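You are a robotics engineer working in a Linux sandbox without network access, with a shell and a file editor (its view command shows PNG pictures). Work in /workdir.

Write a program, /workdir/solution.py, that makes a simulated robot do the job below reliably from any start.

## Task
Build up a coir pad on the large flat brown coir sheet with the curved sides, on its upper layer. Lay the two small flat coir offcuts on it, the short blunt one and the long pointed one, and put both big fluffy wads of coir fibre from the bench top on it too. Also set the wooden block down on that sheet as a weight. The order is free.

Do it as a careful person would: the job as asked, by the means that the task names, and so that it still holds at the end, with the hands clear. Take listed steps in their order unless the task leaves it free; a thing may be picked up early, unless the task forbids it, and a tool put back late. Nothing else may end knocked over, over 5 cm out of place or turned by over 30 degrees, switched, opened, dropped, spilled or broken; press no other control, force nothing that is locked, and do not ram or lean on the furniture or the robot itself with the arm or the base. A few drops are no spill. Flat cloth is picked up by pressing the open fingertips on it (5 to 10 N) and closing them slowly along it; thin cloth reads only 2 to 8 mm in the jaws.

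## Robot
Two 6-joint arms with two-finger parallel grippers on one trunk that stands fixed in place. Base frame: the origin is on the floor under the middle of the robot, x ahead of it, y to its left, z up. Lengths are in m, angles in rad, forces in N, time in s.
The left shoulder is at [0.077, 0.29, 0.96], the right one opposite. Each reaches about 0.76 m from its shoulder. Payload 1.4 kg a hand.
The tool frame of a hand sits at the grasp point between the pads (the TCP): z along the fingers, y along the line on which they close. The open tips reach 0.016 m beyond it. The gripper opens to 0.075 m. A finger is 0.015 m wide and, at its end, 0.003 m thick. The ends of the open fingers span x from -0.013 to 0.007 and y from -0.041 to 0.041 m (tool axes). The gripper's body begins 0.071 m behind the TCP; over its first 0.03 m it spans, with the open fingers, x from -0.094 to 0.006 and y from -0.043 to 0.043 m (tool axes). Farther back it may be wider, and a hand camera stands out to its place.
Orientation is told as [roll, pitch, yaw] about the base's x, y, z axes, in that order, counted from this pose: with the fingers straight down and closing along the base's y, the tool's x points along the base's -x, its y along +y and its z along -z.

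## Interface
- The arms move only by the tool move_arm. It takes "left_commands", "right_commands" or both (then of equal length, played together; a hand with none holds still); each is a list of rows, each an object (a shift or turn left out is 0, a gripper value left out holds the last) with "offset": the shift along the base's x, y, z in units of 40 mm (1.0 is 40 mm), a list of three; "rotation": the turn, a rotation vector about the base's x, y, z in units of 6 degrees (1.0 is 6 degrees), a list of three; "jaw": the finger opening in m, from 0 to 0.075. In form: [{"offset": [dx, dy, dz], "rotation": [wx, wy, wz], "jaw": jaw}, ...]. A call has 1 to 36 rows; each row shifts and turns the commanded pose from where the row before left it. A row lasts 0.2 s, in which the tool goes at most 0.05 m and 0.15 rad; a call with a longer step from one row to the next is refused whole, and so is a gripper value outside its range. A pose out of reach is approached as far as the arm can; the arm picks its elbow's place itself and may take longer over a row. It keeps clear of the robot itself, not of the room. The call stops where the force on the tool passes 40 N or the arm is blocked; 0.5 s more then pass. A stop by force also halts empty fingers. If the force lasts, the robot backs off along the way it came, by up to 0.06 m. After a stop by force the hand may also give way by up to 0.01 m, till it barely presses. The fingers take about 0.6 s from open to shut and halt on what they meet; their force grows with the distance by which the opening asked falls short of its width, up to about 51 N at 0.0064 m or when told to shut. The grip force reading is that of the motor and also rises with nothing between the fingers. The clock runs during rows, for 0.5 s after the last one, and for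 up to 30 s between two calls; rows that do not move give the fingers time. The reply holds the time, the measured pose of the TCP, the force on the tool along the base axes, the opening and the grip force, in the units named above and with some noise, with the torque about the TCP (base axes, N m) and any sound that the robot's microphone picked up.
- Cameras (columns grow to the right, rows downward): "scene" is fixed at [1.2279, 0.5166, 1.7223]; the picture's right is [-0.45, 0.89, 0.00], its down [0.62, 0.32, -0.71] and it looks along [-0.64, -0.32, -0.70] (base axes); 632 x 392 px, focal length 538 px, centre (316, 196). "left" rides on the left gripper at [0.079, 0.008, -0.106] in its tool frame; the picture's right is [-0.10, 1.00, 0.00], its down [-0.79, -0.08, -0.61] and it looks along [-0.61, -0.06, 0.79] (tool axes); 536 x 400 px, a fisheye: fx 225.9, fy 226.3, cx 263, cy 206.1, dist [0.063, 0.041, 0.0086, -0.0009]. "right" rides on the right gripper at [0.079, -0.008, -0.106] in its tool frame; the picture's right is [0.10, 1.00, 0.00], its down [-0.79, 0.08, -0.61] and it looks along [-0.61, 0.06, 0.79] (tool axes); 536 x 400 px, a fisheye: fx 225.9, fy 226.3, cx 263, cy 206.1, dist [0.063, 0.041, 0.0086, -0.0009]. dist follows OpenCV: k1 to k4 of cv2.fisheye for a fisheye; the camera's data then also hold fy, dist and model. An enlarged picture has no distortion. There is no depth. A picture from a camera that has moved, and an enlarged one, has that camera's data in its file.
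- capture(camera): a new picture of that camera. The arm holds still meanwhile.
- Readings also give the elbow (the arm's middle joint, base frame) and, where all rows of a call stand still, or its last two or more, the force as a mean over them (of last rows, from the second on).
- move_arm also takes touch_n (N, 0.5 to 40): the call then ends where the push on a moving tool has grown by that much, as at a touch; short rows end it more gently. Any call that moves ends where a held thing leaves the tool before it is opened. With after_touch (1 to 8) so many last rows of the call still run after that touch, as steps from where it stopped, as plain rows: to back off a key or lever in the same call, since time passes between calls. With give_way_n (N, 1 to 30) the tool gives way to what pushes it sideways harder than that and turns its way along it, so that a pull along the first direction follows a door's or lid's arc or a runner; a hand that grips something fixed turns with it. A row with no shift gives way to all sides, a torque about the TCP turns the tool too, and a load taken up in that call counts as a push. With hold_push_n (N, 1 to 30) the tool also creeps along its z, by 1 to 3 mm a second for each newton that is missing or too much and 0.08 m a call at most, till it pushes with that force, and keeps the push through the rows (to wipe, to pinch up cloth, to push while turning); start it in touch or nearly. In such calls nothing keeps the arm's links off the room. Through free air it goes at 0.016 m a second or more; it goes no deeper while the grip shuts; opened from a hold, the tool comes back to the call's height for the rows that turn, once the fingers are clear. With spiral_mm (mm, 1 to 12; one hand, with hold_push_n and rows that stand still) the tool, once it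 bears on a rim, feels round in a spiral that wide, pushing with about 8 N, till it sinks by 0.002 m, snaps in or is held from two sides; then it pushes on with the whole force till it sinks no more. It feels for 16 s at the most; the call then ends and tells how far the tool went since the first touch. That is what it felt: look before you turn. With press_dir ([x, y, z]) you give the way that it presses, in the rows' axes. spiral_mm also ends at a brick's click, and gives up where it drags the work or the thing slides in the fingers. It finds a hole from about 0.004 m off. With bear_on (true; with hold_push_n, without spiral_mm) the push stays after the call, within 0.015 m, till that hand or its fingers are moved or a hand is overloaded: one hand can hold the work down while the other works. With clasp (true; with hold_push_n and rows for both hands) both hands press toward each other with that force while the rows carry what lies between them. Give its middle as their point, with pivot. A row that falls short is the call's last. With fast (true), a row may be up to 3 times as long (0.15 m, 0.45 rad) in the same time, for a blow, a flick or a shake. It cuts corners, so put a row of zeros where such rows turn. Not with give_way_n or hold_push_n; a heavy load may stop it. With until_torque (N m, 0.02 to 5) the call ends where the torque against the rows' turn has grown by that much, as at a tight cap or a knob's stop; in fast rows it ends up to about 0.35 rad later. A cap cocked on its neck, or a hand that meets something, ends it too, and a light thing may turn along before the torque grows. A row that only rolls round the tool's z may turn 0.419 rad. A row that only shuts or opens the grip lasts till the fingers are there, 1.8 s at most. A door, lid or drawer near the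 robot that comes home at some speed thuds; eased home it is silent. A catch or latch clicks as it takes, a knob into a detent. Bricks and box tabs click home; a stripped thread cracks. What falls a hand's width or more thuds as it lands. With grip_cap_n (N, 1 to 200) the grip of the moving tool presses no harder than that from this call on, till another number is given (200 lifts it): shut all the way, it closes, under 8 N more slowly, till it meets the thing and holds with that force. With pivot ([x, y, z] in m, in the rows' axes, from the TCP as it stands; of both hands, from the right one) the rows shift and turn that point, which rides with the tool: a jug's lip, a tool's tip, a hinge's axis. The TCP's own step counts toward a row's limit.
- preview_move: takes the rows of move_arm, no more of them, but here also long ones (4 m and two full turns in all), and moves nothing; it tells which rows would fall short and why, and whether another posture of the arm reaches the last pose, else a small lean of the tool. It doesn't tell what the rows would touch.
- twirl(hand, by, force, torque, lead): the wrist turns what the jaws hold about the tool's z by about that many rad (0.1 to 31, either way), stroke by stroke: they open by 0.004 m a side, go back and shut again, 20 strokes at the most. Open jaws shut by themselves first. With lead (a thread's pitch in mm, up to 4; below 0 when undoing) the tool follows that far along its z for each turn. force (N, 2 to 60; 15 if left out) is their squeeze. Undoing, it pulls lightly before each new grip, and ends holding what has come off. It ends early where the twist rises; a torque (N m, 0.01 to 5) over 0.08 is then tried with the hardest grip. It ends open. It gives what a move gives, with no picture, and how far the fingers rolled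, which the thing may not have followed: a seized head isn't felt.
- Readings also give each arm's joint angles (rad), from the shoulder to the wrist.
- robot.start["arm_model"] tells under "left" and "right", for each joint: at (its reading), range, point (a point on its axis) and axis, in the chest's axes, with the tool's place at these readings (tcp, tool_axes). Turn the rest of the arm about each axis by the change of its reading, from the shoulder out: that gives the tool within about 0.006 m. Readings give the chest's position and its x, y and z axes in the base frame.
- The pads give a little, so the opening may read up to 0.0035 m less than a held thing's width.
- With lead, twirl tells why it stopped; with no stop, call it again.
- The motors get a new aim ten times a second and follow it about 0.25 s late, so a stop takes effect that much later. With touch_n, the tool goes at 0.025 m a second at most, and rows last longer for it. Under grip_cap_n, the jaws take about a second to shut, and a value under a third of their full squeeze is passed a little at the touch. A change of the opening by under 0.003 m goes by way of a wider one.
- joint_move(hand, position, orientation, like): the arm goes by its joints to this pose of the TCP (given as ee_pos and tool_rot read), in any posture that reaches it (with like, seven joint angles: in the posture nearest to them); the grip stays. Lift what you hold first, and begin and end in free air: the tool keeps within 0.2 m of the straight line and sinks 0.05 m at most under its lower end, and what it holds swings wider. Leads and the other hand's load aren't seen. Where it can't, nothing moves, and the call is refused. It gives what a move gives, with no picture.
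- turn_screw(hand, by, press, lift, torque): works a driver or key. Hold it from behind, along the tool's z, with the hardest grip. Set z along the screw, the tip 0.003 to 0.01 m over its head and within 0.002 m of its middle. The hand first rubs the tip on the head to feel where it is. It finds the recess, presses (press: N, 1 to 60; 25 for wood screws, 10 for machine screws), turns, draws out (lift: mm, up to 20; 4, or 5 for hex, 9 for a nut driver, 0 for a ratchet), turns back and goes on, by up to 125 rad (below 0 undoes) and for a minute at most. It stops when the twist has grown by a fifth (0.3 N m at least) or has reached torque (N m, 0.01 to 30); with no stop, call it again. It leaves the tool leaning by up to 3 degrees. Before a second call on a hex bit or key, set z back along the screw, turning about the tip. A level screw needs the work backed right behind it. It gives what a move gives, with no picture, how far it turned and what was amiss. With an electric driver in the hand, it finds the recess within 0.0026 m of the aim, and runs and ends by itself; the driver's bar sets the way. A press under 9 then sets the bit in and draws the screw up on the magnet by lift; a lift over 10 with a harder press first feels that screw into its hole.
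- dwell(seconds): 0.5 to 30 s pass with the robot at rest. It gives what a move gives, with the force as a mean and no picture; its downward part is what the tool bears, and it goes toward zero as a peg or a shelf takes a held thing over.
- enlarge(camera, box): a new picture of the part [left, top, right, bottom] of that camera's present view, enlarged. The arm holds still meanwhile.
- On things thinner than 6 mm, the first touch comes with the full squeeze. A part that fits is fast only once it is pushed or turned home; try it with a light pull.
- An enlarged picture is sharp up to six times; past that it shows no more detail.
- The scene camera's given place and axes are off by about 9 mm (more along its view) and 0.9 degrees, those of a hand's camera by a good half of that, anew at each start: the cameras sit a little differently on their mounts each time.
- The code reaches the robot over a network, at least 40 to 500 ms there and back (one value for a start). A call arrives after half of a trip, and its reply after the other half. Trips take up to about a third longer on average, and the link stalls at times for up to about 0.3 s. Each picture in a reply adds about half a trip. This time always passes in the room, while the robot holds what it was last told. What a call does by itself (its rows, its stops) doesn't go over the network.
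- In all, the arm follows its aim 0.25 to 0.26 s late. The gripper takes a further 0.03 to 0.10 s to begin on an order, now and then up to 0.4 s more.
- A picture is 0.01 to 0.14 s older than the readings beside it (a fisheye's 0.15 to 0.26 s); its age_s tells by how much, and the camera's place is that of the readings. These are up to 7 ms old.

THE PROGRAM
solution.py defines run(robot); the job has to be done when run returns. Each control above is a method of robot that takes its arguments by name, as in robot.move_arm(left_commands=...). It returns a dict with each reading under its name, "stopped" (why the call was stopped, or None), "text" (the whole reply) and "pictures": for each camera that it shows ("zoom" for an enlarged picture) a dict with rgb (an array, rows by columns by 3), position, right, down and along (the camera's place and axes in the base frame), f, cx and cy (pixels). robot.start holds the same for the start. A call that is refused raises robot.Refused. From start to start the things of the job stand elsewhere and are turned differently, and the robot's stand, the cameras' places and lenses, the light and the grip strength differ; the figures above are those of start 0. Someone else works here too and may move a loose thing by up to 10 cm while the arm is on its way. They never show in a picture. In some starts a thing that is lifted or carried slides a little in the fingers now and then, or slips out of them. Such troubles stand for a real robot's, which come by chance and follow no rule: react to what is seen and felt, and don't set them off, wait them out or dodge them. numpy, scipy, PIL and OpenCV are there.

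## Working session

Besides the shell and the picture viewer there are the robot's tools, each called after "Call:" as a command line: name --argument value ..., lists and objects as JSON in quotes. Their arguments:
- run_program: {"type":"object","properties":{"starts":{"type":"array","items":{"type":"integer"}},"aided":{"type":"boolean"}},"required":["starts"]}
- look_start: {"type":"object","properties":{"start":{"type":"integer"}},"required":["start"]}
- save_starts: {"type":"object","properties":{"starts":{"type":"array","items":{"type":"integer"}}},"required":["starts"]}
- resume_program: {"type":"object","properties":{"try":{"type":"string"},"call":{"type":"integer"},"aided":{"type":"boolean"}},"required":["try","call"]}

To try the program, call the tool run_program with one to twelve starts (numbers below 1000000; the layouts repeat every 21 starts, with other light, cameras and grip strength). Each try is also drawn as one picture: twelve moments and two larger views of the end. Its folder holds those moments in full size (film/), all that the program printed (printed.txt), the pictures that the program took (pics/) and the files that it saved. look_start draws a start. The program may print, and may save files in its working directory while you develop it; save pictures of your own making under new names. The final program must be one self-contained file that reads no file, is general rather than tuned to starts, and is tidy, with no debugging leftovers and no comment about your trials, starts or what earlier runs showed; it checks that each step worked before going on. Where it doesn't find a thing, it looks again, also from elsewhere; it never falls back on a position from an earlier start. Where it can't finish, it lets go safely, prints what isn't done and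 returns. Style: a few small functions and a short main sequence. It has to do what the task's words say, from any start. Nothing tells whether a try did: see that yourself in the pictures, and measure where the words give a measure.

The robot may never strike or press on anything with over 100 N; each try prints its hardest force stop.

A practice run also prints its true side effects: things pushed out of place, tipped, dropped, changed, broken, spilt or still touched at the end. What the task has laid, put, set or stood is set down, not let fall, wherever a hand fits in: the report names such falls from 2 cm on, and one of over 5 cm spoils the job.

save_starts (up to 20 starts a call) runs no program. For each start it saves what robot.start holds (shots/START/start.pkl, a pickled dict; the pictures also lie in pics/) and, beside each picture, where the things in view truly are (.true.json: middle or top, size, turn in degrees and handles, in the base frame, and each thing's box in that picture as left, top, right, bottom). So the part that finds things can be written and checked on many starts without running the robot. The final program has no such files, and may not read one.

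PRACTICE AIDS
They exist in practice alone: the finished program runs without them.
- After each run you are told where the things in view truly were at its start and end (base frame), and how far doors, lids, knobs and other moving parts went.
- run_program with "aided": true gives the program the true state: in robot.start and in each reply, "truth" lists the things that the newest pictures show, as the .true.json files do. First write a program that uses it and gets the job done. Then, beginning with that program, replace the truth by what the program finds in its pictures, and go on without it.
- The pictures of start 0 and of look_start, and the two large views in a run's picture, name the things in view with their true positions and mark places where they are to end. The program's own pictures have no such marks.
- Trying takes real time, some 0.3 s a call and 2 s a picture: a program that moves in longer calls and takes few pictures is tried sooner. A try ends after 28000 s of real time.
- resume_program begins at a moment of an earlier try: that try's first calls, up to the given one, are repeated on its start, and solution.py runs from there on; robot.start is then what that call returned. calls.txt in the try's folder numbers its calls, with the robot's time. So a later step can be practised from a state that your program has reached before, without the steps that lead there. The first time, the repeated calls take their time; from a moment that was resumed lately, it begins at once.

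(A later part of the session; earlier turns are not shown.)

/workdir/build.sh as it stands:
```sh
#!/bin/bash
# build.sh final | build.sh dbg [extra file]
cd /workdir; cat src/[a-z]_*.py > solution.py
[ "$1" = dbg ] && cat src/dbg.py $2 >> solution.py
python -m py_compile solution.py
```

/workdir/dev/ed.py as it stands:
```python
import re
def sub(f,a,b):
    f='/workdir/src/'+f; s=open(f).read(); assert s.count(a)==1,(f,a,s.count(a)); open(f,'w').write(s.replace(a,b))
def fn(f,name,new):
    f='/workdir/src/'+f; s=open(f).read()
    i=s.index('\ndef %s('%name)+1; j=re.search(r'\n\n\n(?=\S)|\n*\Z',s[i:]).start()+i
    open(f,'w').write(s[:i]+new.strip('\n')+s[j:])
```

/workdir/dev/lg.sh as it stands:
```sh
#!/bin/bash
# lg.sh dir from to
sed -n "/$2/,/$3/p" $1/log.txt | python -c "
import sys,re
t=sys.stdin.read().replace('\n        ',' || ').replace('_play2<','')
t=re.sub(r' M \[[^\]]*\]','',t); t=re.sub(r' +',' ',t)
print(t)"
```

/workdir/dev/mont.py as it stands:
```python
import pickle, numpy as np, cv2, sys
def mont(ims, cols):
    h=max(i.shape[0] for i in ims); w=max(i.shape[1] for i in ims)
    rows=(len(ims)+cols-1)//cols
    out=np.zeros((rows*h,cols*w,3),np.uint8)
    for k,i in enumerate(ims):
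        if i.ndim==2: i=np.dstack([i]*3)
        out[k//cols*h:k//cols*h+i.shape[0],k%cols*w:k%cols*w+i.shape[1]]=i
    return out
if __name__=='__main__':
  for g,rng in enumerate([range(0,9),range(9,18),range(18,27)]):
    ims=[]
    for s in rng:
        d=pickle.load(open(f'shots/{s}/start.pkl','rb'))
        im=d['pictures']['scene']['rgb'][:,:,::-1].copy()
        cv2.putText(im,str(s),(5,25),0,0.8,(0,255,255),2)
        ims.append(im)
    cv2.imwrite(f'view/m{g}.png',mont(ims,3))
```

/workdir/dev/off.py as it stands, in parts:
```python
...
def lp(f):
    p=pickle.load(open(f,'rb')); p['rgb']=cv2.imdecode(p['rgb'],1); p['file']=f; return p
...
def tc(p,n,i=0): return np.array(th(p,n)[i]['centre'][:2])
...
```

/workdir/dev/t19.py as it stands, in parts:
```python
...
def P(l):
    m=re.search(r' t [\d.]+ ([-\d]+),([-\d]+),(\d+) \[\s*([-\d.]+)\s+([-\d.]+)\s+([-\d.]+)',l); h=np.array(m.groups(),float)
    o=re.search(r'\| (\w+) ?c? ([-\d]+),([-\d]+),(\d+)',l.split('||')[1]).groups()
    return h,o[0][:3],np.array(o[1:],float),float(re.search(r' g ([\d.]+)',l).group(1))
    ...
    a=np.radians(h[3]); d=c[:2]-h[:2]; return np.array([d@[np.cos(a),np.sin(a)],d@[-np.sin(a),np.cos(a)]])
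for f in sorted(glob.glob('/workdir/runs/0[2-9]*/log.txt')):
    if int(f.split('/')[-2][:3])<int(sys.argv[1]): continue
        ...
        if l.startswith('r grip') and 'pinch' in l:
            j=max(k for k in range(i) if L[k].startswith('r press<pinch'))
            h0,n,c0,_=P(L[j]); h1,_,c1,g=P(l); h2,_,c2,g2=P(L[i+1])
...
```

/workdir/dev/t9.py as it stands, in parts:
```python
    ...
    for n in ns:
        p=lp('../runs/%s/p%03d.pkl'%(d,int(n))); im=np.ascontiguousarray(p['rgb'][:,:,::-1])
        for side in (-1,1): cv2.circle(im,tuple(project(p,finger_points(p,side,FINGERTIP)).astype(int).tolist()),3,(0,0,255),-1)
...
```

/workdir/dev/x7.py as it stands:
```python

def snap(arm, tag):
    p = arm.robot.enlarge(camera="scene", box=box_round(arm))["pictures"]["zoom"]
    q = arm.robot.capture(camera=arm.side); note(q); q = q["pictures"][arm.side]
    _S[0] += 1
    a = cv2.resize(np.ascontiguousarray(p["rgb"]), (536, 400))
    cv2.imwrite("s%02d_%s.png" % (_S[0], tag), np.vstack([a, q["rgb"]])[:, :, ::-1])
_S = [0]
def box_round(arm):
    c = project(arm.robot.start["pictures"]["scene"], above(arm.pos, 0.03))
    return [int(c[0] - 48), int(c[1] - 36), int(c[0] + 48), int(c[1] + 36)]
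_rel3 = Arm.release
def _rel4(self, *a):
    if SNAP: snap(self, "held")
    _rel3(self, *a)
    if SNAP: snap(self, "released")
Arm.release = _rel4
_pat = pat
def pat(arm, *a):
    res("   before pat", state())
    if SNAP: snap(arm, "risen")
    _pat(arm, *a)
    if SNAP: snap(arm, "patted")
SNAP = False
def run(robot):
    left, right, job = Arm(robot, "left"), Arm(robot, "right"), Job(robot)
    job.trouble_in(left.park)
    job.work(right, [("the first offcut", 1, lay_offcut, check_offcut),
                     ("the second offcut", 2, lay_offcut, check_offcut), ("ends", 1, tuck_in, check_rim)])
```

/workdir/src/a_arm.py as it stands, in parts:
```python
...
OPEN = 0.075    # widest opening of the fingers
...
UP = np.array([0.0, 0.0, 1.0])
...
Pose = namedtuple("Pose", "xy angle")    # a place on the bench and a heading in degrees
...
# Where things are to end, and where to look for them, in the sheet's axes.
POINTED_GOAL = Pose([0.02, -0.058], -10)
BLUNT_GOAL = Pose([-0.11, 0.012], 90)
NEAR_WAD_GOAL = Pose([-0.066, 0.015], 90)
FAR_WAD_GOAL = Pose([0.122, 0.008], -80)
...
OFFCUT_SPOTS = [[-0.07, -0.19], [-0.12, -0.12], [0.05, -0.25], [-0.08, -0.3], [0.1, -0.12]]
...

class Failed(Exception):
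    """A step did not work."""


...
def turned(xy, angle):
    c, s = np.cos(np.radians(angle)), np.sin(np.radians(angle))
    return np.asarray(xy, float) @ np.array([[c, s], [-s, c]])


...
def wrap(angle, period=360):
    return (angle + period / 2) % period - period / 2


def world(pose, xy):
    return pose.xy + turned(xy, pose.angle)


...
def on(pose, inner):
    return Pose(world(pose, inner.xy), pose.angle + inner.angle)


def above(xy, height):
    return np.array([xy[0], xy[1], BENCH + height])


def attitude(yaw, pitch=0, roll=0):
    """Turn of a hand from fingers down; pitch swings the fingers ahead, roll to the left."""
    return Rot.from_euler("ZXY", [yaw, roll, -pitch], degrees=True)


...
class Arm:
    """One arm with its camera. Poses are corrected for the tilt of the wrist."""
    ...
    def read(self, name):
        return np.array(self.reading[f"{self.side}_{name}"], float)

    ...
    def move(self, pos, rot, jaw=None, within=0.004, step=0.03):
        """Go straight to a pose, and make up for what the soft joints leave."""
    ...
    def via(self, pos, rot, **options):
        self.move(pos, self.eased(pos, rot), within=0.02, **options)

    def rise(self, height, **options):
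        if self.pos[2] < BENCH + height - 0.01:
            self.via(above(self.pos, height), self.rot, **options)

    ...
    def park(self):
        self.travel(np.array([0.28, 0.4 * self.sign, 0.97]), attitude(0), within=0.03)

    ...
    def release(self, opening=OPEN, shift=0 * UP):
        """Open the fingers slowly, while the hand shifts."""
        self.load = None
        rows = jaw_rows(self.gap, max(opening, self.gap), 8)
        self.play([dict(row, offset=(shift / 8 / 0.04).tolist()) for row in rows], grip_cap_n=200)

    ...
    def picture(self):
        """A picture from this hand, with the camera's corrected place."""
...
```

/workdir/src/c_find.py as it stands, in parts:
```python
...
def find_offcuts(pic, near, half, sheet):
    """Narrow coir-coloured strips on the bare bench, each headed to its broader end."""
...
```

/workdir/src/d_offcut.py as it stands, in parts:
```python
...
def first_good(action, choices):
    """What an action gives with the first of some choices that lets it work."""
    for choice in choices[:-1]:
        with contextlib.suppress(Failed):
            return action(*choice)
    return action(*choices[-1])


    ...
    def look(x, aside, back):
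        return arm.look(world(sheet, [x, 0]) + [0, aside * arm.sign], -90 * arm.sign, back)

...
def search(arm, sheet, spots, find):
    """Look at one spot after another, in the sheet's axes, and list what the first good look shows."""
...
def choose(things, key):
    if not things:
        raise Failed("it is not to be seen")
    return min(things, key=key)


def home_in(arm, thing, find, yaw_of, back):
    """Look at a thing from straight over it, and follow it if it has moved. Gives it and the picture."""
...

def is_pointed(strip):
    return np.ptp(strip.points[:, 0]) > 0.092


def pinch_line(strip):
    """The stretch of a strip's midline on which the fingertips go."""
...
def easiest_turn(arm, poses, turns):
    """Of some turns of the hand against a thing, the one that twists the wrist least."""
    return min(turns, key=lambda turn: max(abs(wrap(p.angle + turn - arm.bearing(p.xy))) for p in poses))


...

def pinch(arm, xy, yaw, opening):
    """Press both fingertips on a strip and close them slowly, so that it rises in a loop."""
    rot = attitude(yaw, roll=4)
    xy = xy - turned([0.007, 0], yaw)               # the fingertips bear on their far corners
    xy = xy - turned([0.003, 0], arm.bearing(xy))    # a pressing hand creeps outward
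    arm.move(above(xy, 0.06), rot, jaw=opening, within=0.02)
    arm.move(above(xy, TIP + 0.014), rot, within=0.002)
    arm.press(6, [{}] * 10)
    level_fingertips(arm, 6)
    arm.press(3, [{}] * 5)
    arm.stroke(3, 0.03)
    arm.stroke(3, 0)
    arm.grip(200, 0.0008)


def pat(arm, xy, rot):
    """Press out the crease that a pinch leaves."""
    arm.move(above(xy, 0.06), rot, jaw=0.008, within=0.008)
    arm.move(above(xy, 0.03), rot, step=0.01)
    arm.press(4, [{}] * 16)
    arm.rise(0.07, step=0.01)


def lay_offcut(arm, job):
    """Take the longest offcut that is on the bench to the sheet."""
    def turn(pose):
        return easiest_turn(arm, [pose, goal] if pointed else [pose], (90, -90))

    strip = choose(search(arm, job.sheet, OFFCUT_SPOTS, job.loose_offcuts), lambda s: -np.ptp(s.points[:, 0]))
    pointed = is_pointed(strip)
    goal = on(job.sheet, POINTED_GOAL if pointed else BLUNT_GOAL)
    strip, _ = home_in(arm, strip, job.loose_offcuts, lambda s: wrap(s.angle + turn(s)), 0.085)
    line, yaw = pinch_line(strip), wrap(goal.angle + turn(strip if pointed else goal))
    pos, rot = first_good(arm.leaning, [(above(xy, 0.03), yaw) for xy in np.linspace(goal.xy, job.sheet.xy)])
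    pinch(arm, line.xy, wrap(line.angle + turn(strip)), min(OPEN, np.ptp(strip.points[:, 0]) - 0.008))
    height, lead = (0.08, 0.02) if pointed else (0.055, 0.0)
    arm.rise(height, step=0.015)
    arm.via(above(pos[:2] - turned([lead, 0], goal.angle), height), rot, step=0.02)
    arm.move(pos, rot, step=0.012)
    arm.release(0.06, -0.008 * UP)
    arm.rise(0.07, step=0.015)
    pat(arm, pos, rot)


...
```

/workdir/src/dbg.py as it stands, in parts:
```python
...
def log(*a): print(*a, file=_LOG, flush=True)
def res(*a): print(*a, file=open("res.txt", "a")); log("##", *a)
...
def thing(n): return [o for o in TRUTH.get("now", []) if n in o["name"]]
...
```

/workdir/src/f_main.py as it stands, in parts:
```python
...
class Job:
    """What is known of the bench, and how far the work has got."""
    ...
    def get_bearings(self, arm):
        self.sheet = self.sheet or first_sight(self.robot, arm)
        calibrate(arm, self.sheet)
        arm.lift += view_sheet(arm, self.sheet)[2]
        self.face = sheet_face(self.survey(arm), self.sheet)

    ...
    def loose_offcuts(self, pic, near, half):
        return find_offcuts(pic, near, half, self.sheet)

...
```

```bash
cd /workdir/dev && python - <<'EOF'
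from ed import *
sub('a_arm.py','''POINTED_GOAL = Pose([0.02, -0.058], -10)
BLUNT_GOAL = Pose([-0.11, 0.012], 90)
''','')
sub('a_arm.py','''

class Failed(Exception):''','''
# For each offcut: its goal, how far behind its midline the hand pinches it, how high it is carried,
# how far before the goal it starts down, and how far the hand sinks as it lets go.
Kind = namedtuple("Kind", "goal behind height lead sink")
POINTED = Kind(Pose([0.02, -0.058], -10), 0.007, 0.08, 0.02, 0.007)
BLUNT = Kind(Pose([-0.113, 0.012], 90), 0.011, 0.055, 0.0, 0.001)


class Failed(Exception):''')
sub('d_offcut.py','''def pinch(arm, xy, yaw, opening):''','''def pinch(arm, xy, yaw, behind, opening):''')
sub('d_offcut.py','''    xy = xy - turned([0.007, 0], yaw)               # the''','''    xy = xy - turned([behind, 0], yaw)               # the''')
fn('d_offcut.py','is_pointed','''def kind_of(strip):
    return POINTED if np.ptp(strip.points[:, 0]) > 0.092 else BLUNT''')
fn('d_offcut.py','lay_offcut','''def lay_offcut(arm, job):
    """Take the longest offcut that is on the bench to the sheet."""
    def turn(pose):
        return easiest_turn(arm, [pose, goal] if kind is POINTED else [pose], (90, -90))

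    strip = choose(search(arm, job.sheet, OFFCUT_SPOTS, job.loose_offcuts), lambda s: -np.ptp(s.points[:, 0]))
    kind = kind_of(strip)
    goal = on(job.sheet, kind.goal)
    strip, _ = home_in(arm, strip, job.loose_offcuts, lambda s: wrap(s.angle + turn(s)), 0.085)
    line, opening = pinch_line(strip), min(OPEN, np.ptp(strip.points[:, 0]) - 0.008)
    yaw = wrap(goal.angle + turn(strip if kind is POINTED else goal))
    pos, rot = first_good(arm.leaning, [(above(xy, 0.03), yaw) for xy in np.linspace(goal.xy, job.sheet.xy)])
    pinch(arm, line.xy, wrap(line.angle + turn(strip)), kind.behind, opening)
    arm.rise(kind.height, step=0.015)
    arm.via(above(pos[:2] - turned([kind.lead, 0], goal.angle), kind.height), rot, step=0.02)
    arm.move(pos, rot, step=0.012)
    arm.release(0.055, -kind.sink * UP)
    arm.rise(0.07, step=0.015)
    pat(arm, pos, rot)''')
EOF
cd ..; ./build.sh dbg dev/x7.py; grep -n "is_pointed\|POINTED_GOAL\|BLUNT_GOAL" solution.py
```

```text
(no output)
```

Call:
run_program --starts '[131,201,204,207,103]' --aided true

```text
start 131: the program ran to its end; ended at 210 s after 108 calls; force stops 0; side effects: none; picture: runs/049_start131/film.png
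truly, at the start (base frame, m): narrow coir offcut middle [0.38, -0.3, 0.751], its own corners [[0.338, -0.296, 0.751], [0.35, -0.327, 0.751], [0.418, -0.303, 0.751], [0.414, -0.276, 0.751]], 100% lying open; pale coir ply middle [0.415, -0.079, 0.752], its own corners [[0.246, -0.015, 0.752], [0.249, -0.114, 0.752], [0.582, -0.176, 0.752], [0.587, 0.007, 0.752]], 100% lying open; pointed coir offcut middle [0.267, -0.232, 0.751], its own corners [[0.189, -0.234, 0.751], [0.189, -0.24, 0.751], [0.347, -0.233, 0.751], [0.342, -0.204, 0.751]], 100% lying open; coir wad middle [0.383, 0.113, 0.77]; coir wad middle [0.551, 0.132, 0.763]; wooden pressing block middle [0.346, 0.391, 0.77], turned 0.0 degrees; long coir sheet middle [0.425, -0.079, 0.751], its own corners [[0.226, -0.014, 0.751], [0.228, -0.114, 0.751], [0.622, -0.176, 0.751], [0.629, 0.004, 0.751]], 100% lying open; sponge middle [0.7, -0.139, 0.766]
truly, at the end (base frame, m): narrow coir offcut middle [0.293, -0.077, 0.757], its own corners [[0.274, -0.112, 0.755], [0.307, -0.112, 0.755], [0.309, -0.046, 0.753], [0.283, -0.04, 0.755]], 100% lying open; pale coir ply middle [0.412, -0.08, 0.752], its own corners [[0.244, -0.017, 0.752], [0.246, -0.116, 0.752], [0.58, -0.177, 0.752], [0.585, 0.007, 0.752]], 100% lying open; pointed coir offcut middle [0.4, -0.123, 0.758], its own corners [[0.332, -0.09, 0.759], [0.329, -0.095, 0.759], [0.464, -0.159, 0.754], [0.473, -0.13, 0.753]], 100% lying open; coir wad middle [0.383, 0.113, 0.77]; coir wad middle [0.551, 0.132, 0.763]; wooden pressing block middle [0.346, 0.391, 0.77], turned 0.0 degrees; stapler arm middle [0.345, 0.548, 0.788], turned to -0.0 degrees (shut 0.0, open 5.0); black stapler middle [0.345, 0.55, 0.77], turned -82.0 degrees; plywood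 glue board middle [0.52, 0.535, 0.754], turned -90.0 degrees; wooden stirring stick middle [0.51, 0.635, 0.753], turned 2.0 degrees; long coir sheet middle [0.423, -0.08, 0.751], its own corners [[0.224, -0.016, 0.751], [0.225, -0.116, 0.751], [0.62, -0.177, 0.751], [0.626, 0.004, 0.751]], 100% lying open; kitchen scale middle [0.43, 0.76, 0.759], turned 90.0 degrees
truly, parts that move: stapler arm turns from 0 (shut) to 5 (open) degrees: -0 at the start, -0 to -0 on the way, -0 at the end

start 201: the program ran to its end; ended at 188 s after 106 calls; force stops 0; side effects: none; picture: runs/049_start201/film.png
truly, at the start (base frame, m): narrow coir offcut middle [0.38, -0.3, 0.751], its own corners [[0.338, -0.296, 0.751], [0.35, -0.327, 0.751], [0.418, -0.303, 0.751], [0.414, -0.276, 0.751]], 100% lying open; pale coir ply middle [0.415, -0.079, 0.752], its own corners [[0.246, -0.015, 0.752], [0.249, -0.114, 0.752], [0.582, -0.176, 0.752], [0.587, 0.007, 0.752]], 100% lying open; pointed coir offcut middle [0.267, -0.232, 0.751], its own corners [[0.189, -0.234, 0.751], [0.189, -0.24, 0.751], [0.347, -0.233, 0.751], [0.342, -0.204, 0.751]], 100% lying open; coir wad middle [0.383, 0.113, 0.77]; coir wad middle [0.551, 0.132, 0.763]; wooden pressing block middle [0.477, 0.357, 0.77], turned -114.0 degrees; long coir sheet middle [0.425, -0.079, 0.751], its own corners [[0.226, -0.014, 0.751], [0.228, -0.114, 0.751], [0.622, -0.176, 0.751], [0.629, 0.004, 0.751]], 100% lying open; stapler arm middle [0.345, 0.548, 0.788], turned to -0.0 degrees (shut 0.0, open 5.0); black stapler middle [0.345, 0.55, 0.77], turned -82.0 degrees; plywood glue board middle [0.52, 0.535, 0.754], turned -90.0 degrees
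truly, at the end (base frame, m): narrow coir offcut middle [0.296, -0.079, 0.758], its own corners [[0.279, -0.114, 0.753], [0.312, -0.113, 0.754], [0.311, -0.047, 0.754], [0.285, -0.042, 0.758]], 100% lying open; pale coir ply middle [0.411, -0.081, 0.752], its own corners [[0.242, -0.017, 0.752], [0.245, -0.116, 0.752], [0.578, -0.178, 0.752], [0.584, 0.005, 0.752]], 100% lying open; pointed coir offcut middle [0.397, -0.123, 0.758], its own corners [[0.329, -0.093, 0.759], [0.326, -0.097, 0.759], [0.462, -0.157, 0.754], [0.471, -0.128, 0.753]], 100% lying open; coir wad middle [0.383, 0.113, 0.77]; coir wad middle [0.551, 0.132, 0.763]; wooden pressing block middle [0.477, 0.357, 0.77], turned -114.0 degrees; stapler arm middle [0.345, 0.548, 0.788], turned to -0.0 degrees (shut 0.0, open 5.0); black stapler middle [0.345, 0.55, 0.77], turned -82.0 degrees; plywood glue board middle [0.52, 0.535, 0.754], turned -90.0 degrees; wooden stirring stick middle [0.51, 0.635, 0.753], turned 2.0 degrees; long coir sheet middle [0.421, -0.081, 0.751], its own corners [[0.222, -0.016, 0.751], [0.224, -0.117, 0.751], [0.618, -0.178, 0.751], [0.625, 0.002, 0.751]], 100% lying open; kitchen scale middle [0.43, 0.76, 0.759], turned 90.0 degrees
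truly, parts that move: stapler arm turns from 0 (shut) to 5 (open) degrees: -0 at the start, -0 to -0 on the way, -0 at the end

start 204: the program ran to its end; ended at 155 s after 106 calls; force stops 0; side effects: none; picture: runs/049_start204/film.png
truly, at the start (base frame, m): narrow coir offcut middle [0.38, -0.3, 0.751], its own corners [[0.338, -0.296, 0.751], [0.35, -0.327, 0.751], [0.418, -0.303, 0.751], [0.414, -0.276, 0.751]], 100% lying open; pale coir ply middle [0.415, -0.079, 0.752], its own corners [[0.246, -0.015, 0.752], [0.249, -0.114, 0.752], [0.582, -0.176, 0.752], [0.587, 0.007, 0.752]], 100% lying open; pointed coir offcut middle [0.267, -0.232, 0.751], its own corners [[0.189, -0.234, 0.751], [0.189, -0.24, 0.751], [0.347, -0.233, 0.751], [0.342, -0.204, 0.751]], 100% lying open; coir wad middle [0.383, 0.113, 0.77]; coir wad middle [0.551, 0.132, 0.763]; wooden pressing block middle [0.591, 0.273, 0.77], turned 85.0 degrees; long coir sheet middle [0.425, -0.079, 0.751], its own corners [[0.226, -0.014, 0.751], [0.228, -0.114, 0.751], [0.622, -0.176, 0.751], [0.629, 0.004, 0.751]], 100% lying open; stapler arm middle [0.345, 0.548, 0.788], turned to -0.0 degrees (shut 0.0, open 5.0); black stapler middle [0.345, 0.55, 0.77], turned -82.0 degrees; plywood glue board middle [0.52, 0.535, 0.754], turned -90.0 degrees
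truly, at the end (base frame, m): narrow coir offcut middle [0.304, -0.068, 0.757], its own corners [[0.29, -0.105, 0.755], [0.323, -0.101, 0.755], [0.316, -0.035, 0.755], [0.288, -0.033, 0.756]], 100% lying open; pale coir ply middle [0.413, -0.08, 0.752], its own corners [[0.244, -0.016, 0.752], [0.247, -0.115, 0.752], [0.58, -0.177, 0.752], [0.586, 0.007, 0.752]], 100% lying open; pointed coir offcut middle [0.395, -0.121, 0.759], its own corners [[0.325, -0.094, 0.763], [0.322, -0.099, 0.763], [0.462, -0.15, 0.755], [0.469, -0.121, 0.756]], 100% lying open; coir wad middle [0.383, 0.113, 0.77]; coir wad middle [0.551, 0.132, 0.763]; wooden pressing block middle [0.591, 0.273, 0.77], turned 85.0 degrees; stapler arm middle [0.345, 0.548, 0.788], turned to -0.0 degrees (shut 0.0, open 5.0); black stapler middle [0.345, 0.55, 0.77], turned -82.0 degrees; plywood glue board middle [0.52, 0.535, 0.754], turned -90.0 degrees; wooden stirring stick middle [0.51, 0.635, 0.753], turned 2.0 degrees; long coir sheet middle [0.423, -0.08, 0.751], its own corners [[0.224, -0.016, 0.751], [0.226, -0.116, 0.751], [0.62, -0.177, 0.751], [0.627, 0.004, 0.751]], 100% lying open; kitchen scale middle [0.43, 0.76, 0.759], turned 90.0 degrees
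truly, parts that move: stapler arm turns from 0 (shut) to 5 (open) degrees: -0 at the start, -0 to -0 on the way, -0 at the end

start 207: the program ran to its end; ended at 161 s after 110 calls; force stops 0; side effects: none; picture: runs/049_start207/film.png
truly, at the start (base frame, m): narrow coir offcut middle [0.43, -0.25, 0.751], its own corners [[0.388, -0.246, 0.751], [0.4, -0.277, 0.751], [0.468, -0.253, 0.751], [0.464, -0.226, 0.751]], 100% lying open; pale coir ply middle [0.465, -0.029, 0.752], its own corners [[0.296, 0.035, 0.752], [0.299, -0.064, 0.752], [0.632, -0.126, 0.752], [0.637, 0.057, 0.752]], 100% lying open; pointed coir offcut middle [0.317, -0.182, 0.751], its own corners [[0.239, -0.184, 0.751], [0.239, -0.19, 0.751], [0.397, -0.183, 0.751], [0.392, -0.154, 0.751]], 100% lying open; coir wad middle [0.433, 0.163, 0.77]; coir wad middle [0.601, 0.182, 0.763]; wooden pressing block middle [0.449, 0.395, 0.77], turned -57.0 degrees; long coir sheet middle [0.475, -0.029, 0.751], its own corners [[0.276, 0.036, 0.751], [0.278, -0.064, 0.751], [0.672, -0.126, 0.751], [0.679, 0.054, 0.751]], 100% lying open; stapler arm middle [0.395, 0.598, 0.788], turned to -0.0 degrees (shut 0.0, open 5.0); black stapler middle [0.395, 0.6, 0.77], turned -82.0 degrees; plywood glue board middle [0.57, 0.585, 0.754], turned -90.0 degrees
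truly, at the end (base frame, m): narrow coir offcut middle [0.344, -0.026, 0.757], its own corners [[0.328, -0.062, 0.755], [0.361, -0.059, 0.755], [0.356, 0.007, 0.755], [0.329, 0.01, 0.755]], 100% lying open; pale coir ply middle [0.461, -0.03, 0.752], its own corners [[0.292, 0.031, 0.752], [0.296, -0.067, 0.752], [0.629, -0.126, 0.752], [0.633, 0.058, 0.752]], 100% lying open; pointed coir offcut middle [0.448, -0.078, 0.758], its own corners [[0.379, -0.05, 0.759], [0.376, -0.054, 0.759], [0.514, -0.109, 0.755], [0.521, -0.08, 0.754]], 100% lying open; coir wad middle [0.433, 0.163, 0.77]; coir wad middle [0.601, 0.182, 0.763]; wooden pressing block middle [0.449, 0.395, 0.77], turned -57.0 degrees; stapler arm middle [0.395, 0.598, 0.788], turned to -0.0 degrees (shut 0.0, open 5.0); black stapler middle [0.395, 0.6, 0.77], turned -82.0 degrees; plywood glue board middle [0.57, 0.585, 0.754], turned -90.0 degrees
truly, parts that move: stapler arm turns from 0 (shut) to 5 (open) degrees: -0 at the start, -0 to -0 on the way, -0 at the end

start 103: the program ran to its end; ended at 223 s after 138 calls; force stops 0; side effects: none; picture: runs/049_start103/film.png
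truly, at the start (base frame, m): narrow coir offcut middle [0.48, -0.3, 0.751], its own corners [[0.438, -0.296, 0.751], [0.45, -0.327, 0.751], [0.518, -0.303, 0.751], [0.514, -0.276, 0.751]], 100% lying open; pale coir ply middle [0.515, -0.079, 0.752], its own corners [[0.346, -0.015, 0.752], [0.349, -0.114, 0.752], [0.682, -0.176, 0.752], [0.687, 0.007, 0.752]], 100% lying open; pointed coir offcut middle [0.367, -0.232, 0.751], its own corners [[0.289, -0.234, 0.751], [0.289, -0.24, 0.751], [0.447, -0.233, 0.751], [0.442, -0.204, 0.751]], 100% lying open; coir wad middle [0.483, 0.113, 0.77]; coir wad middle [0.651, 0.132, 0.763]; wooden pressing block middle [0.558, 0.373, 0.77], turned 89.0 degrees; long coir sheet middle [0.525, -0.079, 0.751], its own corners [[0.326, -0.014, 0.751], [0.328, -0.114, 0.751], [0.722, -0.176, 0.751], [0.729, 0.004, 0.751]], 100% lying open; stapler arm middle [0.445, 0.548, 0.788], turned to -0.0 degrees (shut 0.0, open 5.0); black stapler middle [0.445, 0.55, 0.77], turned -82.0 degrees
truly, at the end (base frame, m): narrow coir offcut middle [0.43, -0.08, 0.761], its own corners [[0.437, -0.045, 0.753], [0.407, -0.054, 0.761], [0.42, -0.113, 0.753], [0.447, -0.114, 0.753]], 100% lying open; pale coir ply middle [0.515, -0.079, 0.752], its own corners [[0.346, -0.015, 0.752], [0.349, -0.114, 0.752], [0.682, -0.176, 0.752], [0.687, 0.007, 0.752]], 100% lying open; pointed coir offcut middle [0.526, -0.121, 0.757], its own corners [[0.459, -0.09, 0.753], [0.456, -0.095, 0.753], [0.59, -0.155, 0.755], [0.598, -0.127, 0.753]], 100% lying open; coir wad middle [0.483, 0.113, 0.77]; coir wad middle [0.651, 0.132, 0.763]; wooden pressing block middle [0.558, 0.373, 0.77], turned 89.0 degrees; stapler arm middle [0.445, 0.548, 0.788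], turned to -0.0 degrees (shut 0.0, open 5.0); black stapler middle [0.445, 0.55, 0.77], turned -82.0 degrees; plywood glue board middle [0.62, 0.535, 0.754], turned -90.0 degrees
truly, parts that move: stapler arm turns from 0 (shut) to 5 (open) degrees: -0 at the start, -0 to -0 on the way, -0 at the end
```

```bash
cd /workdir && for d in runs/049_*; do echo $d; grep "FAIL\|tuck" $d/res.txt | sed 's/| wad.*//' | cut -c1-140; done; python dev/t19.py 49 nar
```

```text
runs/049_start103
   FAILED p10 check<move<via<rise<lay_offcut it is not in the fingers
   FAILED p11 check_offcut<trouble_in<attempt<_attempt2<work it is not to be seen on the sheet
tuck_in1 tries 1 t 218.7 p17 ply 515,-79 0 | poi 11,-42,5 1.00 | nar -85,-1,9 1.00 
runs/049_start131
tuck_in1 tries 1 t 205.8 p14 ply 412,-80 0 | poi -12,-43,6 1.00 | nar -119,4,5 1.00 
runs/049_start201
tuck_in1 tries 1 t 183.9 p14 ply 411,-81 0 | poi -14,-42,6 1.00 | nar -115,2,6 1.00 
runs/049_start204
tuck_in1 tries 1 t 151.8 p14 ply 413,-80 0 | poi -18,-41,7 1.00 | nar -109,12,5 1.00 
runs/049_start207
tuck_in1 tries 1 t 157.6 p14 ply 461,-30 1 | poi -14,-48,6 1.00 | nar -117,5,5 1.00 
poi 5 [  5.4  27.6   3.4  17.2   4.8  12.6   3.2 102.3   0.3 169.2] [ 4.9  3.   5.   2.3  5.1  2.9  0.3  1.1  0.2 43.6]
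nar 6 [  7.1   1.    9.1   2.7   9.9   3.1   2.5 -48.5  -0.2 158.2] [ 3.3  2.2  8.9  7.3  8.8  9.5  0.6 58.7  0.2 46.8]
[[  4.4   4.8   5.1   6.6   8.1  13.9]
 [  3.9   1.9   3.6   5.8  11.3  27.8]
 [  4.8   2.4   2.9   5.8  17.   26.1]
 [  2.9   3.    2.9   2.9   1.5   1.9]
 [207.  131.  201.  204.  103.  103. ]]
```

```bash
cd /workdir/dev && cat > t20.py <<'EOF'
from off import *
import re
rows=[]
for d in sorted(glob.glob('/workdir/runs/0[3-9][0-9]_*')):
    try: L=open(d+'/log.txt').read().replace('\n        ',' || ').split('\n')
    except OSError: continue
    for i,l in enumerate(L):
        if l.startswith('picture') and 'home_in' in l and 'move<pinch' in L[i+1] and 'narrow' in L[i+1]:
            p=lp(d+'/p%03d.pkl'%int(l.split()[1])); c=tc(p,'narrow')
            s=find_offcuts(p,c,0.18,Pose(tc(p,'coir ply'),0))
            if not s: continue
            s=min(s,key=lambda s:np.linalg.norm(s.xy-c)); line=pinch_line(s)
            def H(l):
                m=re.search(r' t [\d.]+ ([-\d]+),([-\d]+),(\d+) \[\s*([-\d.]+)\s+([-\d.]+)\s+([-\d.]+)',l); return np.array(m.groups(),float)
            j=next(k for k in range(i,len(L)) if 'press<pinch' in L[k]); k=next(k for k in range(j,len(L)) if 'stroke' in L[k] or 'FAILED' in L[k])
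            h0,h1,h2=H(L[j-1]),H(L[j]),H(L[k-1]); yaw=h0[3]
            if abs(yaw+74)>8: continue
            f=lambda xy:turned(c*1000-xy,-yaw)[0]
            n=int(d.split('start')[-1])
            rows.append((n%21,n,*(c*1000),f(line.xy*1000),f(h0[:2]),f(h1[:2]),f(h2[:2]),h2[5],H(L[i-1])[4],H(L[i-1])[5]))
np.set_printoptions(precision=1)
print('layout start x y seen hover touch level pitch lookroll lookpitch'); print(np.array(sorted(rows)))
EOF
python t20.py | sed 's/  */ /g'
```

```text
layout start x y seen hover touch level pitch lookroll lookpitch
[[ 0. 21. 480. -250. -4. 4.3 2.9 3. 0.9 0.3 -0.1]
 [ 0. 63. 480. -250. -6.2 1.8 1.5 2. 0.5 0.6 -0.3]
 [ 0. 210. 480. -250. -3.8 3.6 2.2 2.7 0.3 0.2 -0.3]
 [ 1. 64. 430. -300. -2.8 4.1 5.1 5.2 1.3 -0.1 -0.9]
 [ 3. 66. 430. -300. -4.3 4.1 2.8 4. 1.2 1.2 -0.2]
 [ 3. 66. 430. -300. -3.6 3.3 3.1 4.5 1.4 1.2 -0.4]
 [ 3. 108. 430. -300. -2.7 6.3 5.6 6.4 1.2 1.1 -0.2]
 [ 3. 150. 430. -300. -4.1 4. 4. 4.2 1.4 0.9 -0.2]
 [ 4. 67. 380. -250. -3.1 4.3 5.5 6.3 1. 1.4 -0.1]
 [ 5. 68. 380. -300. -5.1 2.6 2.6 3.7 1.1 0.1 -0.4]
 [ 5. 131. 380. -300. -6.5 1.4 1.4 2.7 2. 0.1 -0. ]
 [ 5. 131. 380. -300. -6.4 6.1 4.4 5.5 1.3 0.6 -0.2]
 [ 5. 131. 380. -300. -6.3 1.1 1.1 2.2 1.6 0.6 -0.3]
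 [ 7. 70. 480. -250. -0.7 7.7 6.5 8.2 1.2 0.9 -0.4]
 [ 7. 133. 480. -250. -4.3 2.7 2.5 3.3 1. 0.5 -0.2]
 [ 9. 72. 430. -350. -4.4 3.2 1.4 2.1 0.9 0. 0. ]
 [ 12. 201. 380. -300. -6.4 6.6 5.3 5.8 0.9 -0.2 0.2]
 [ 12. 201. 380. -300. -6.3 1.7 1.5 1.7 1.1 0.1 -0.3]
 [ 12. 201. 380. -300. -6.2 1.2 1.5 2.6 1.1 0.4 -0.2]
 [ 15. 15. 380. -300. -6.1 1.5 -0.5 0.7 1.2 1.1 -0.5]
 [ 15. 204. 380. -300. -6.8 4.9 6.1 7. 1.9 1.5 -0.7]
 [ 15. 204. 380. -300. -6.1 0.6 0.3 0.8 1.6 1.1 -0.4]
 [ 16. 16. 380. -300. -4.4 4. 4. 4.4 1.6 0.7 -0.3]
 [ 16. 58. 285. -302. -7.1 0.9 0.9 1.7 1. 0.8 -0.5]
 [ 16. 58. 306. -299. -6.1 1. 2. 2.7 1.3 0.9 -0.3]
 [ 16. 58. 327. -295. -5.2 2.2 2.2 2.9 1.6 0.9 -0.6]
 [ 16. 58. 351. -294. -4.3 3.2 2. 3.4 1.3 1.2 -0.3]
 [ 16. 58. 380. -300. -4.9 2.3 2.3 2.8 1.6 1.1 -0.6]
 [ 16. 58. 380. -300. -4.9 1.4 1.4 2.7 1.5 1.2 -0.5]
 [ 17. 59. 380. -300. -3.8 5.1 4.2 4.6 1.6 -0.4 0.2]
 [ 17. 59. 380. -300. -3.3 5.4 5.2 6.6 1.3 -0.1 -0.1]
 [ 18. 60. 430. -250. -4.9 1.9 3.2 4.5 1. 0.3 -0.1]
 [ 18. 207. 430. -250. -7.9 -0.2 0.5 0.4 1.6 0.6 -0. ]
 [ 18. 207. 430. -250. -7.6 3.9 3.7 4.8 0.9 0.3 -0.2]
 [ 18. 207. 430. -250. -7.1 0.8 0.8 1.9 1.4 0.2 -0.1]
 [ 19. 61. 480. -300. 2. 10.6 8.5 9.3 0.7 -0.7 0.4]
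 [ 19. 61. 480. -300. 2.1 10.6 9.8 10.5 1.3 0.3 0.1]
 [ 19. 103. 480. -300. 2.5 11.5 9.7 10.4 1.4 0. -0. ]
 [ 19. 103. 480. -300. 2.8 15.4 14.2 14.3 1.2 0.3 -0.1]
 [ 19. 124. 480. -300. 1.6 10.2 9.4 9.9 1.3 0. 0.3]
 [ 19. 208. 480. -300. 0.4 8.7 8.1 8.5 2. 0.3 0.3]
 [ 20. 62. 380. -300. -4.6 3.3 4. 5.1 0.9 0.2 -0. ]
 [ 20. 104. 380. -300. -3.6 3.9 3.9 3.9 0.8 0.5 -0.3]]
```

```bash
cd /workdir && for r in 049_start103 048_start208 048_start210 049_start207 049_start204; do echo $r; dev/lg.sh runs/$r 'picture 9' 'press<pinch' | sed 's/ F .*//' | head -9; done
```

```text
049_start103
picture 9 _picture2<look<search
r move<via<travel 23 t 95.4 485,-298,857 [-72.7 4.8 0.3]
r move<via<travel 1 t 96.2 484,-301,870 [-74.2 1.2 0.2]
r move<travel<look 2 t 97.3 483,-298,838 [-73.9 0.3 -0.1]
picture 10 _picture2<look<home_in
r move<pinch<lay_offcut 2 t 99.6 467,-290,801 [-73.3 2.6 -0.6]
r move<pinch<lay_offcut 1 t 100.5 474,-288,788 [-73. 5.2 -0.6]
r move<pinch<lay_offcut 1 t 101.3 468,-287,777 [-72.9 3.9 0.3]
r move<pinch<lay_offcut 1 t 102.2 470,-287,778 [-72.9 3.8 0.4]
048_start208
picture 9 _picture2<look<search
r move<via<travel 23 t 78.7 482,-303,860 [-72.7 4. 0.3]
r move<via<travel 1 t 79.5 484,-301,870 [-73.9 1.5 -0.2]
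r move<travel<look 2 t 80.5 483,-300,837 [-73.8 0.3 0.3]
picture 10 _picture2<look<home_in
r move<pinch<lay_offcut 1 t 83.0 468,-294,799 [-72.7 2.2 -0.2]
r move<pinch<lay_offcut 1 t 83.8 477,-293,791 [-72.4 5.3 -0.9]
r move<pinch<lay_offcut 1 t 84.5 470,-293,778 [-72.6 3.8 -0.1]
r move<pinch<lay_offcut 1 t 85.3 470,-294,778 [-72.6 3.8 -0. ]
048_start210
picture 9 _picture2<look<search
r move<via<travel 23 t 93.9 477,-259,859 [-73.3 4.2 -1.5]
r move<via<travel 1 t 94.7 480,-259,868 [-74. 1.5 -0.8]
r move<travel<look 2 t 95.7 480,-259,837 [-74.1 0.2 -0.3]
picture 10 _picture2<look<home_in
r move<pinch<lay_offcut 1 t 97.8 474,-250,803 [-73.8 2.9 0.2]
r move<pinch<lay_offcut 1 t 98.6 478,-249,787 [-73.5 5.2 0. ]
r move<pinch<lay_offcut 1 t 99.4 473,-246,777 [-73.4 3.7 0.3]
r move<pinch<lay_offcut 1 t 100.2 473,-247,779 [-73.3 3.6 0.3]
049_start207
picture 9 _picture2<look<search
r move<via<travel 23 t 86.9 424,-251,861 [-74.5 0.7 -3.7]
r move<via<travel 1 t 87.7 424,-253,861 [-75.5 0.2 -0.7]
r move<travel<look 1 t 88.6 428,-252,838 [-75. 0.3 -0.2]
picture 10 _picture2<look<home_in
r move<pinch<lay_offcut 1 t 90.9 427,-248,809 [-74.8 3.8 0.1]
r move<pinch<lay_offcut 1 t 91.8 426,-249,778 [-75.2 4.1 0.1]
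r move<pinch<lay_offcut 1 t 92.6 425,-247,779 [-75.1 3.7 0.1]
r move<pinch<lay_offcut 1 t 93.5 426,-247,779 [-75.1 3.9 0.1]
049_start204
picture 9 _picture2<look<search
r move<via<travel 23 t 83.1 377,-288,865 [-74.9 -8.5 -2.8]
r move<via<travel 2 t 84.1 378,-290,854 [-76.8 -1.2 -0.3]
r move<travel<look 1 t 84.9 383,-289,841 [-76.3 1.5 -0.7]
picture 10 _picture2<look<home_in
r move<pinch<lay_offcut 2 t 87.3 372,-297,809 [-75.7 3.8 -0. ]
r move<pinch<lay_offcut 1 t 88.3 372,-297,779 [-75.7 4. -0. ]
r press<pinch<lay_offcut 10 t 90.9 371,-296,769 [-75.7 4.1 0. ]
```

```bash
cd /workdir && grep -n capture runs/049_start103/calls.txt | sed -n 11p; grep calib runs/049_start103/res.txt; grep -n capture runs/049_start207/calls.txt | sed -n 11p; cat > dev/x9.py <<'EOF'

def run(robot):
    left, arm, job = Arm(robot, "left"), Arm(robot, "right"), Job(robot)
    left.park(); job.get_bearings(arm)
    for strip in sorted(search(arm, job.sheet, OFFCUT_SPOTS, job.loose_offcuts), key=lambda s: -len(s.points)):
        name = "pointed" if kind_of(strip) is POINTED else "narrow"
        yaw = wrap(strip.angle - 10, 180) + 10 + (90 if name == "pointed" else -90)
        arm.look(world(job.sheet, OFFCUT_SPOTS[0]), 90, 0.24)
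        pic = arm.look(strip.xy, yaw, 0.085); out = []
        for nod in (0, -5, 5, -5):
            if nod:
                pos, rot = arm.pos, arm.rot
                arm.move(pos, rot * attitude(0, nod), within=0.02); arm.move(pos, rot, within=0.02); pic = arm.picture()
            s = choose(job.loose_offcuts(pic, strip.xy, 0.18), lambda s: np.linalg.norm(s.xy - strip.xy))
            out.append("%d: %s" % (nod, np.round(turned(np.array(thing(name)[0]["centre"][:2]) - s.xy, -yaw) * 1000, 1)))
        res(name, out)
EOF
./build.sh dbg dev/x9.py
```

```text
64:64 98.5 s capture
   calib right mount 2,-1,1 sag [ 0.5 -2.8 -3.4] lift 0
64:64 89.9 s capture
```

Call:
run_program --starts '[103,207]' --aided true

```text
start 103: the program ran to its end; ended at 59 s after 60 calls; force stops 0; side effects: none; picture: runs/050_start103/film.png
truly, at the start (base frame, m): narrow coir offcut middle [0.48, -0.3, 0.751], its own corners [[0.438, -0.296, 0.751], [0.45, -0.327, 0.751], [0.518, -0.303, 0.751], [0.514, -0.276, 0.751]], 100% lying open; pale coir ply middle [0.515, -0.079, 0.752], its own corners [[0.346, -0.015, 0.752], [0.349, -0.114, 0.752], [0.682, -0.176, 0.752], [0.687, 0.007, 0.752]], 100% lying open; pointed coir offcut middle [0.367, -0.232, 0.751], its own corners [[0.289, -0.234, 0.751], [0.289, -0.24, 0.751], [0.447, -0.233, 0.751], [0.442, -0.204, 0.751]], 100% lying open; coir wad middle [0.483, 0.113, 0.77]; coir wad middle [0.651, 0.132, 0.763]; wooden pressing block middle [0.558, 0.373, 0.77], turned 89.0 degrees; long coir sheet middle [0.525, -0.079, 0.751], its own corners [[0.326, -0.014, 0.751], [0.328, -0.114, 0.751], [0.722, -0.176, 0.751], [0.729, 0.004, 0.751]], 100% lying open; stapler arm middle [0.445, 0.548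, 0.788], turned to -0.0 degrees (shut 0.0, open 5.0); black stapler middle [0.445, 0.55, 0.77], turned -82.0 degrees
truly, at the end (base frame, m): narrow coir offcut middle [0.48, -0.3, 0.751], its own corners [[0.438, -0.296, 0.751], [0.45, -0.327, 0.751], [0.518, -0.303, 0.751], [0.514, -0.276, 0.751]], 100% lying open; pale coir ply middle [0.515, -0.079, 0.752], its own corners [[0.346, -0.015, 0.752], [0.349, -0.114, 0.752], [0.682, -0.176, 0.752], [0.687, 0.007, 0.752]], 100% lying open; pointed coir offcut middle [0.367, -0.232, 0.751], its own corners [[0.289, -0.234, 0.751], [0.289, -0.24, 0.751], [0.447, -0.233, 0.751], [0.442, -0.204, 0.751]], 100% lying open; coir wad middle [0.483, 0.113, 0.77]; coir wad middle [0.651, 0.132, 0.763]; wooden pressing block middle [0.558, 0.373, 0.77], turned 89.0 degrees; long coir sheet middle [0.525, -0.079, 0.751], its own corners [[0.326, -0.014, 0.751], [0.328, -0.114, 0.751], [0.722, -0.176, 0.751], [0.729, 0.004, 0.751]], 100% lying open; stapler arm middle [0.445, 0.548, 0.788], turned to -0.0 degrees (shut 0.0, open 5.0); black stapler middle [0.445, 0.55, 0.77], turned -82.0 degrees; sponge middle [0.8, -0.163, 0.766]; plywood glue board middle [0.62, 0.535, 0.754], turned -90.0 degrees
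truly, parts that move: stapler arm turns from 0 (shut) to 5 (open) degrees: -0 at the start, -0 to -0 on the way, -0 at the end

start 207: the program ran to its end; ended at 60 s after 61 calls; force stops 0; side effects: none; picture: runs/050_start207/film.png
truly, at the start (base frame, m): narrow coir offcut middle [0.43, -0.25, 0.751], its own corners [[0.388, -0.246, 0.751], [0.4, -0.277, 0.751], [0.468, -0.253, 0.751], [0.464, -0.226, 0.751]], 100% lying open; pale coir ply middle [0.465, -0.029, 0.752], its own corners [[0.296, 0.035, 0.752], [0.299, -0.064, 0.752], [0.632, -0.126, 0.752], [0.637, 0.057, 0.752]], 100% lying open; pointed coir offcut middle [0.317, -0.182, 0.751], its own corners [[0.239, -0.184, 0.751], [0.239, -0.19, 0.751], [0.397, -0.183, 0.751], [0.392, -0.154, 0.751]], 100% lying open; coir wad middle [0.433, 0.163, 0.77]; coir wad middle [0.601, 0.182, 0.763]; wooden pressing block middle [0.449, 0.395, 0.77], turned -57.0 degrees; long coir sheet middle [0.475, -0.029, 0.751], its own corners [[0.276, 0.036, 0.751], [0.278, -0.064, 0.751], [0.672, -0.126, 0.751], [0.679, 0.054, 0.751]], 100% lying open; stapler arm middle [0.395, 0.598, 0.788], turned to -0.0 degrees (shut 0.0, open 5.0); black stapler middle [0.395, 0.6, 0.77], turned -82.0 degrees; plywood glue board middle [0.57, 0.585, 0.754], turned -90.0 degrees
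truly, at the end (base frame, m): narrow coir offcut middle [0.43, -0.25, 0.751], its own corners [[0.388, -0.246, 0.751], [0.4, -0.277, 0.751], [0.468, -0.253, 0.751], [0.464, -0.226, 0.751]], 100% lying open; pale coir ply middle [0.465, -0.029, 0.752], its own corners [[0.296, 0.035, 0.752], [0.299, -0.064, 0.752], [0.632, -0.126, 0.752], [0.637, 0.057, 0.752]], 100% lying open; pointed coir offcut middle [0.317, -0.182, 0.751], its own corners [[0.239, -0.184, 0.751], [0.239, -0.19, 0.751], [0.397, -0.183, 0.751], [0.392, -0.154, 0.751]], 100% lying open; coir wad middle [0.433, 0.163, 0.77]; coir wad middle [0.601, 0.182, 0.763]; wooden pressing block middle [0.449, 0.395, 0.77], turned -57.0 degrees; long coir sheet middle [0.475, -0.029, 0.751], its own corners [[0.276, 0.036, 0.751], [0.278, -0.064, 0.751], [0.672, -0.126, 0.751], [0.679, 0.054, 0.751]], 100% lying open; stapler arm middle [0.395, 0.598, 0.788], turned to -0.0 degrees (shut 0.0, open 5.0); black stapler middle [0.395, 0.6, 0.77], turned -82.0 degrees; sponge middle [0.795, -0.145, 0.766]; plywood glue board middle [0.57, 0.585, 0.754], turned -90.0 degrees
truly, parts that move: stapler arm turns from 0 (shut) to 5 (open) degrees: -0 at the start, -0 to -0 on the way, -0 at the end
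```

```bash
cd /workdir && cat runs/050_*/res.txt
```

```text
   calib right mount 2,-1,1 sag [ 0.6 -2.9 -3.3] lift 0
pointed ['0: [ 0.9 30. ]', '-5: [ 2.9 30.4]', '5: [ 1.2 30. ]', '-5: [ 2.6 30.5]']
narrow ['0: [2.9 4.1]', '-5: [2.8 3.5]', '5: [1.3 4.5]', '-5: [2.8 4.1]']
   calib right mount -5,4,1 sag [-2.1 -0.6  0.2] lift -1
pointed ['0: [ 0.3 24.2]', '-5: [ 1.3 24.4]', '5: [ 0.2 23.9]', '-5: [ 1.4 24.4]']
narrow ['0: [-7.   0.5]', '-5: [-5.9  0.1]', '5: [-7.4  0.3]', '-5: [-5.8  0.3]']
```

```bash
cd /workdir/dev && python - <<'EOF'
from ed import *
sub('a_arm.py','90), 0.011, 0.055','90), 0.01, 0.055')
EOF
cd ..; ./build.sh final; wc -l solution.py; awk 'length>110' solution.py; grep -n -i "truth\|open(" solution.py; diff dev/final_v1.py solution.py | grep -c '^[<>]'; cp solution.py dev/final_v2.py
```

```text
1126 solution.py
66
```

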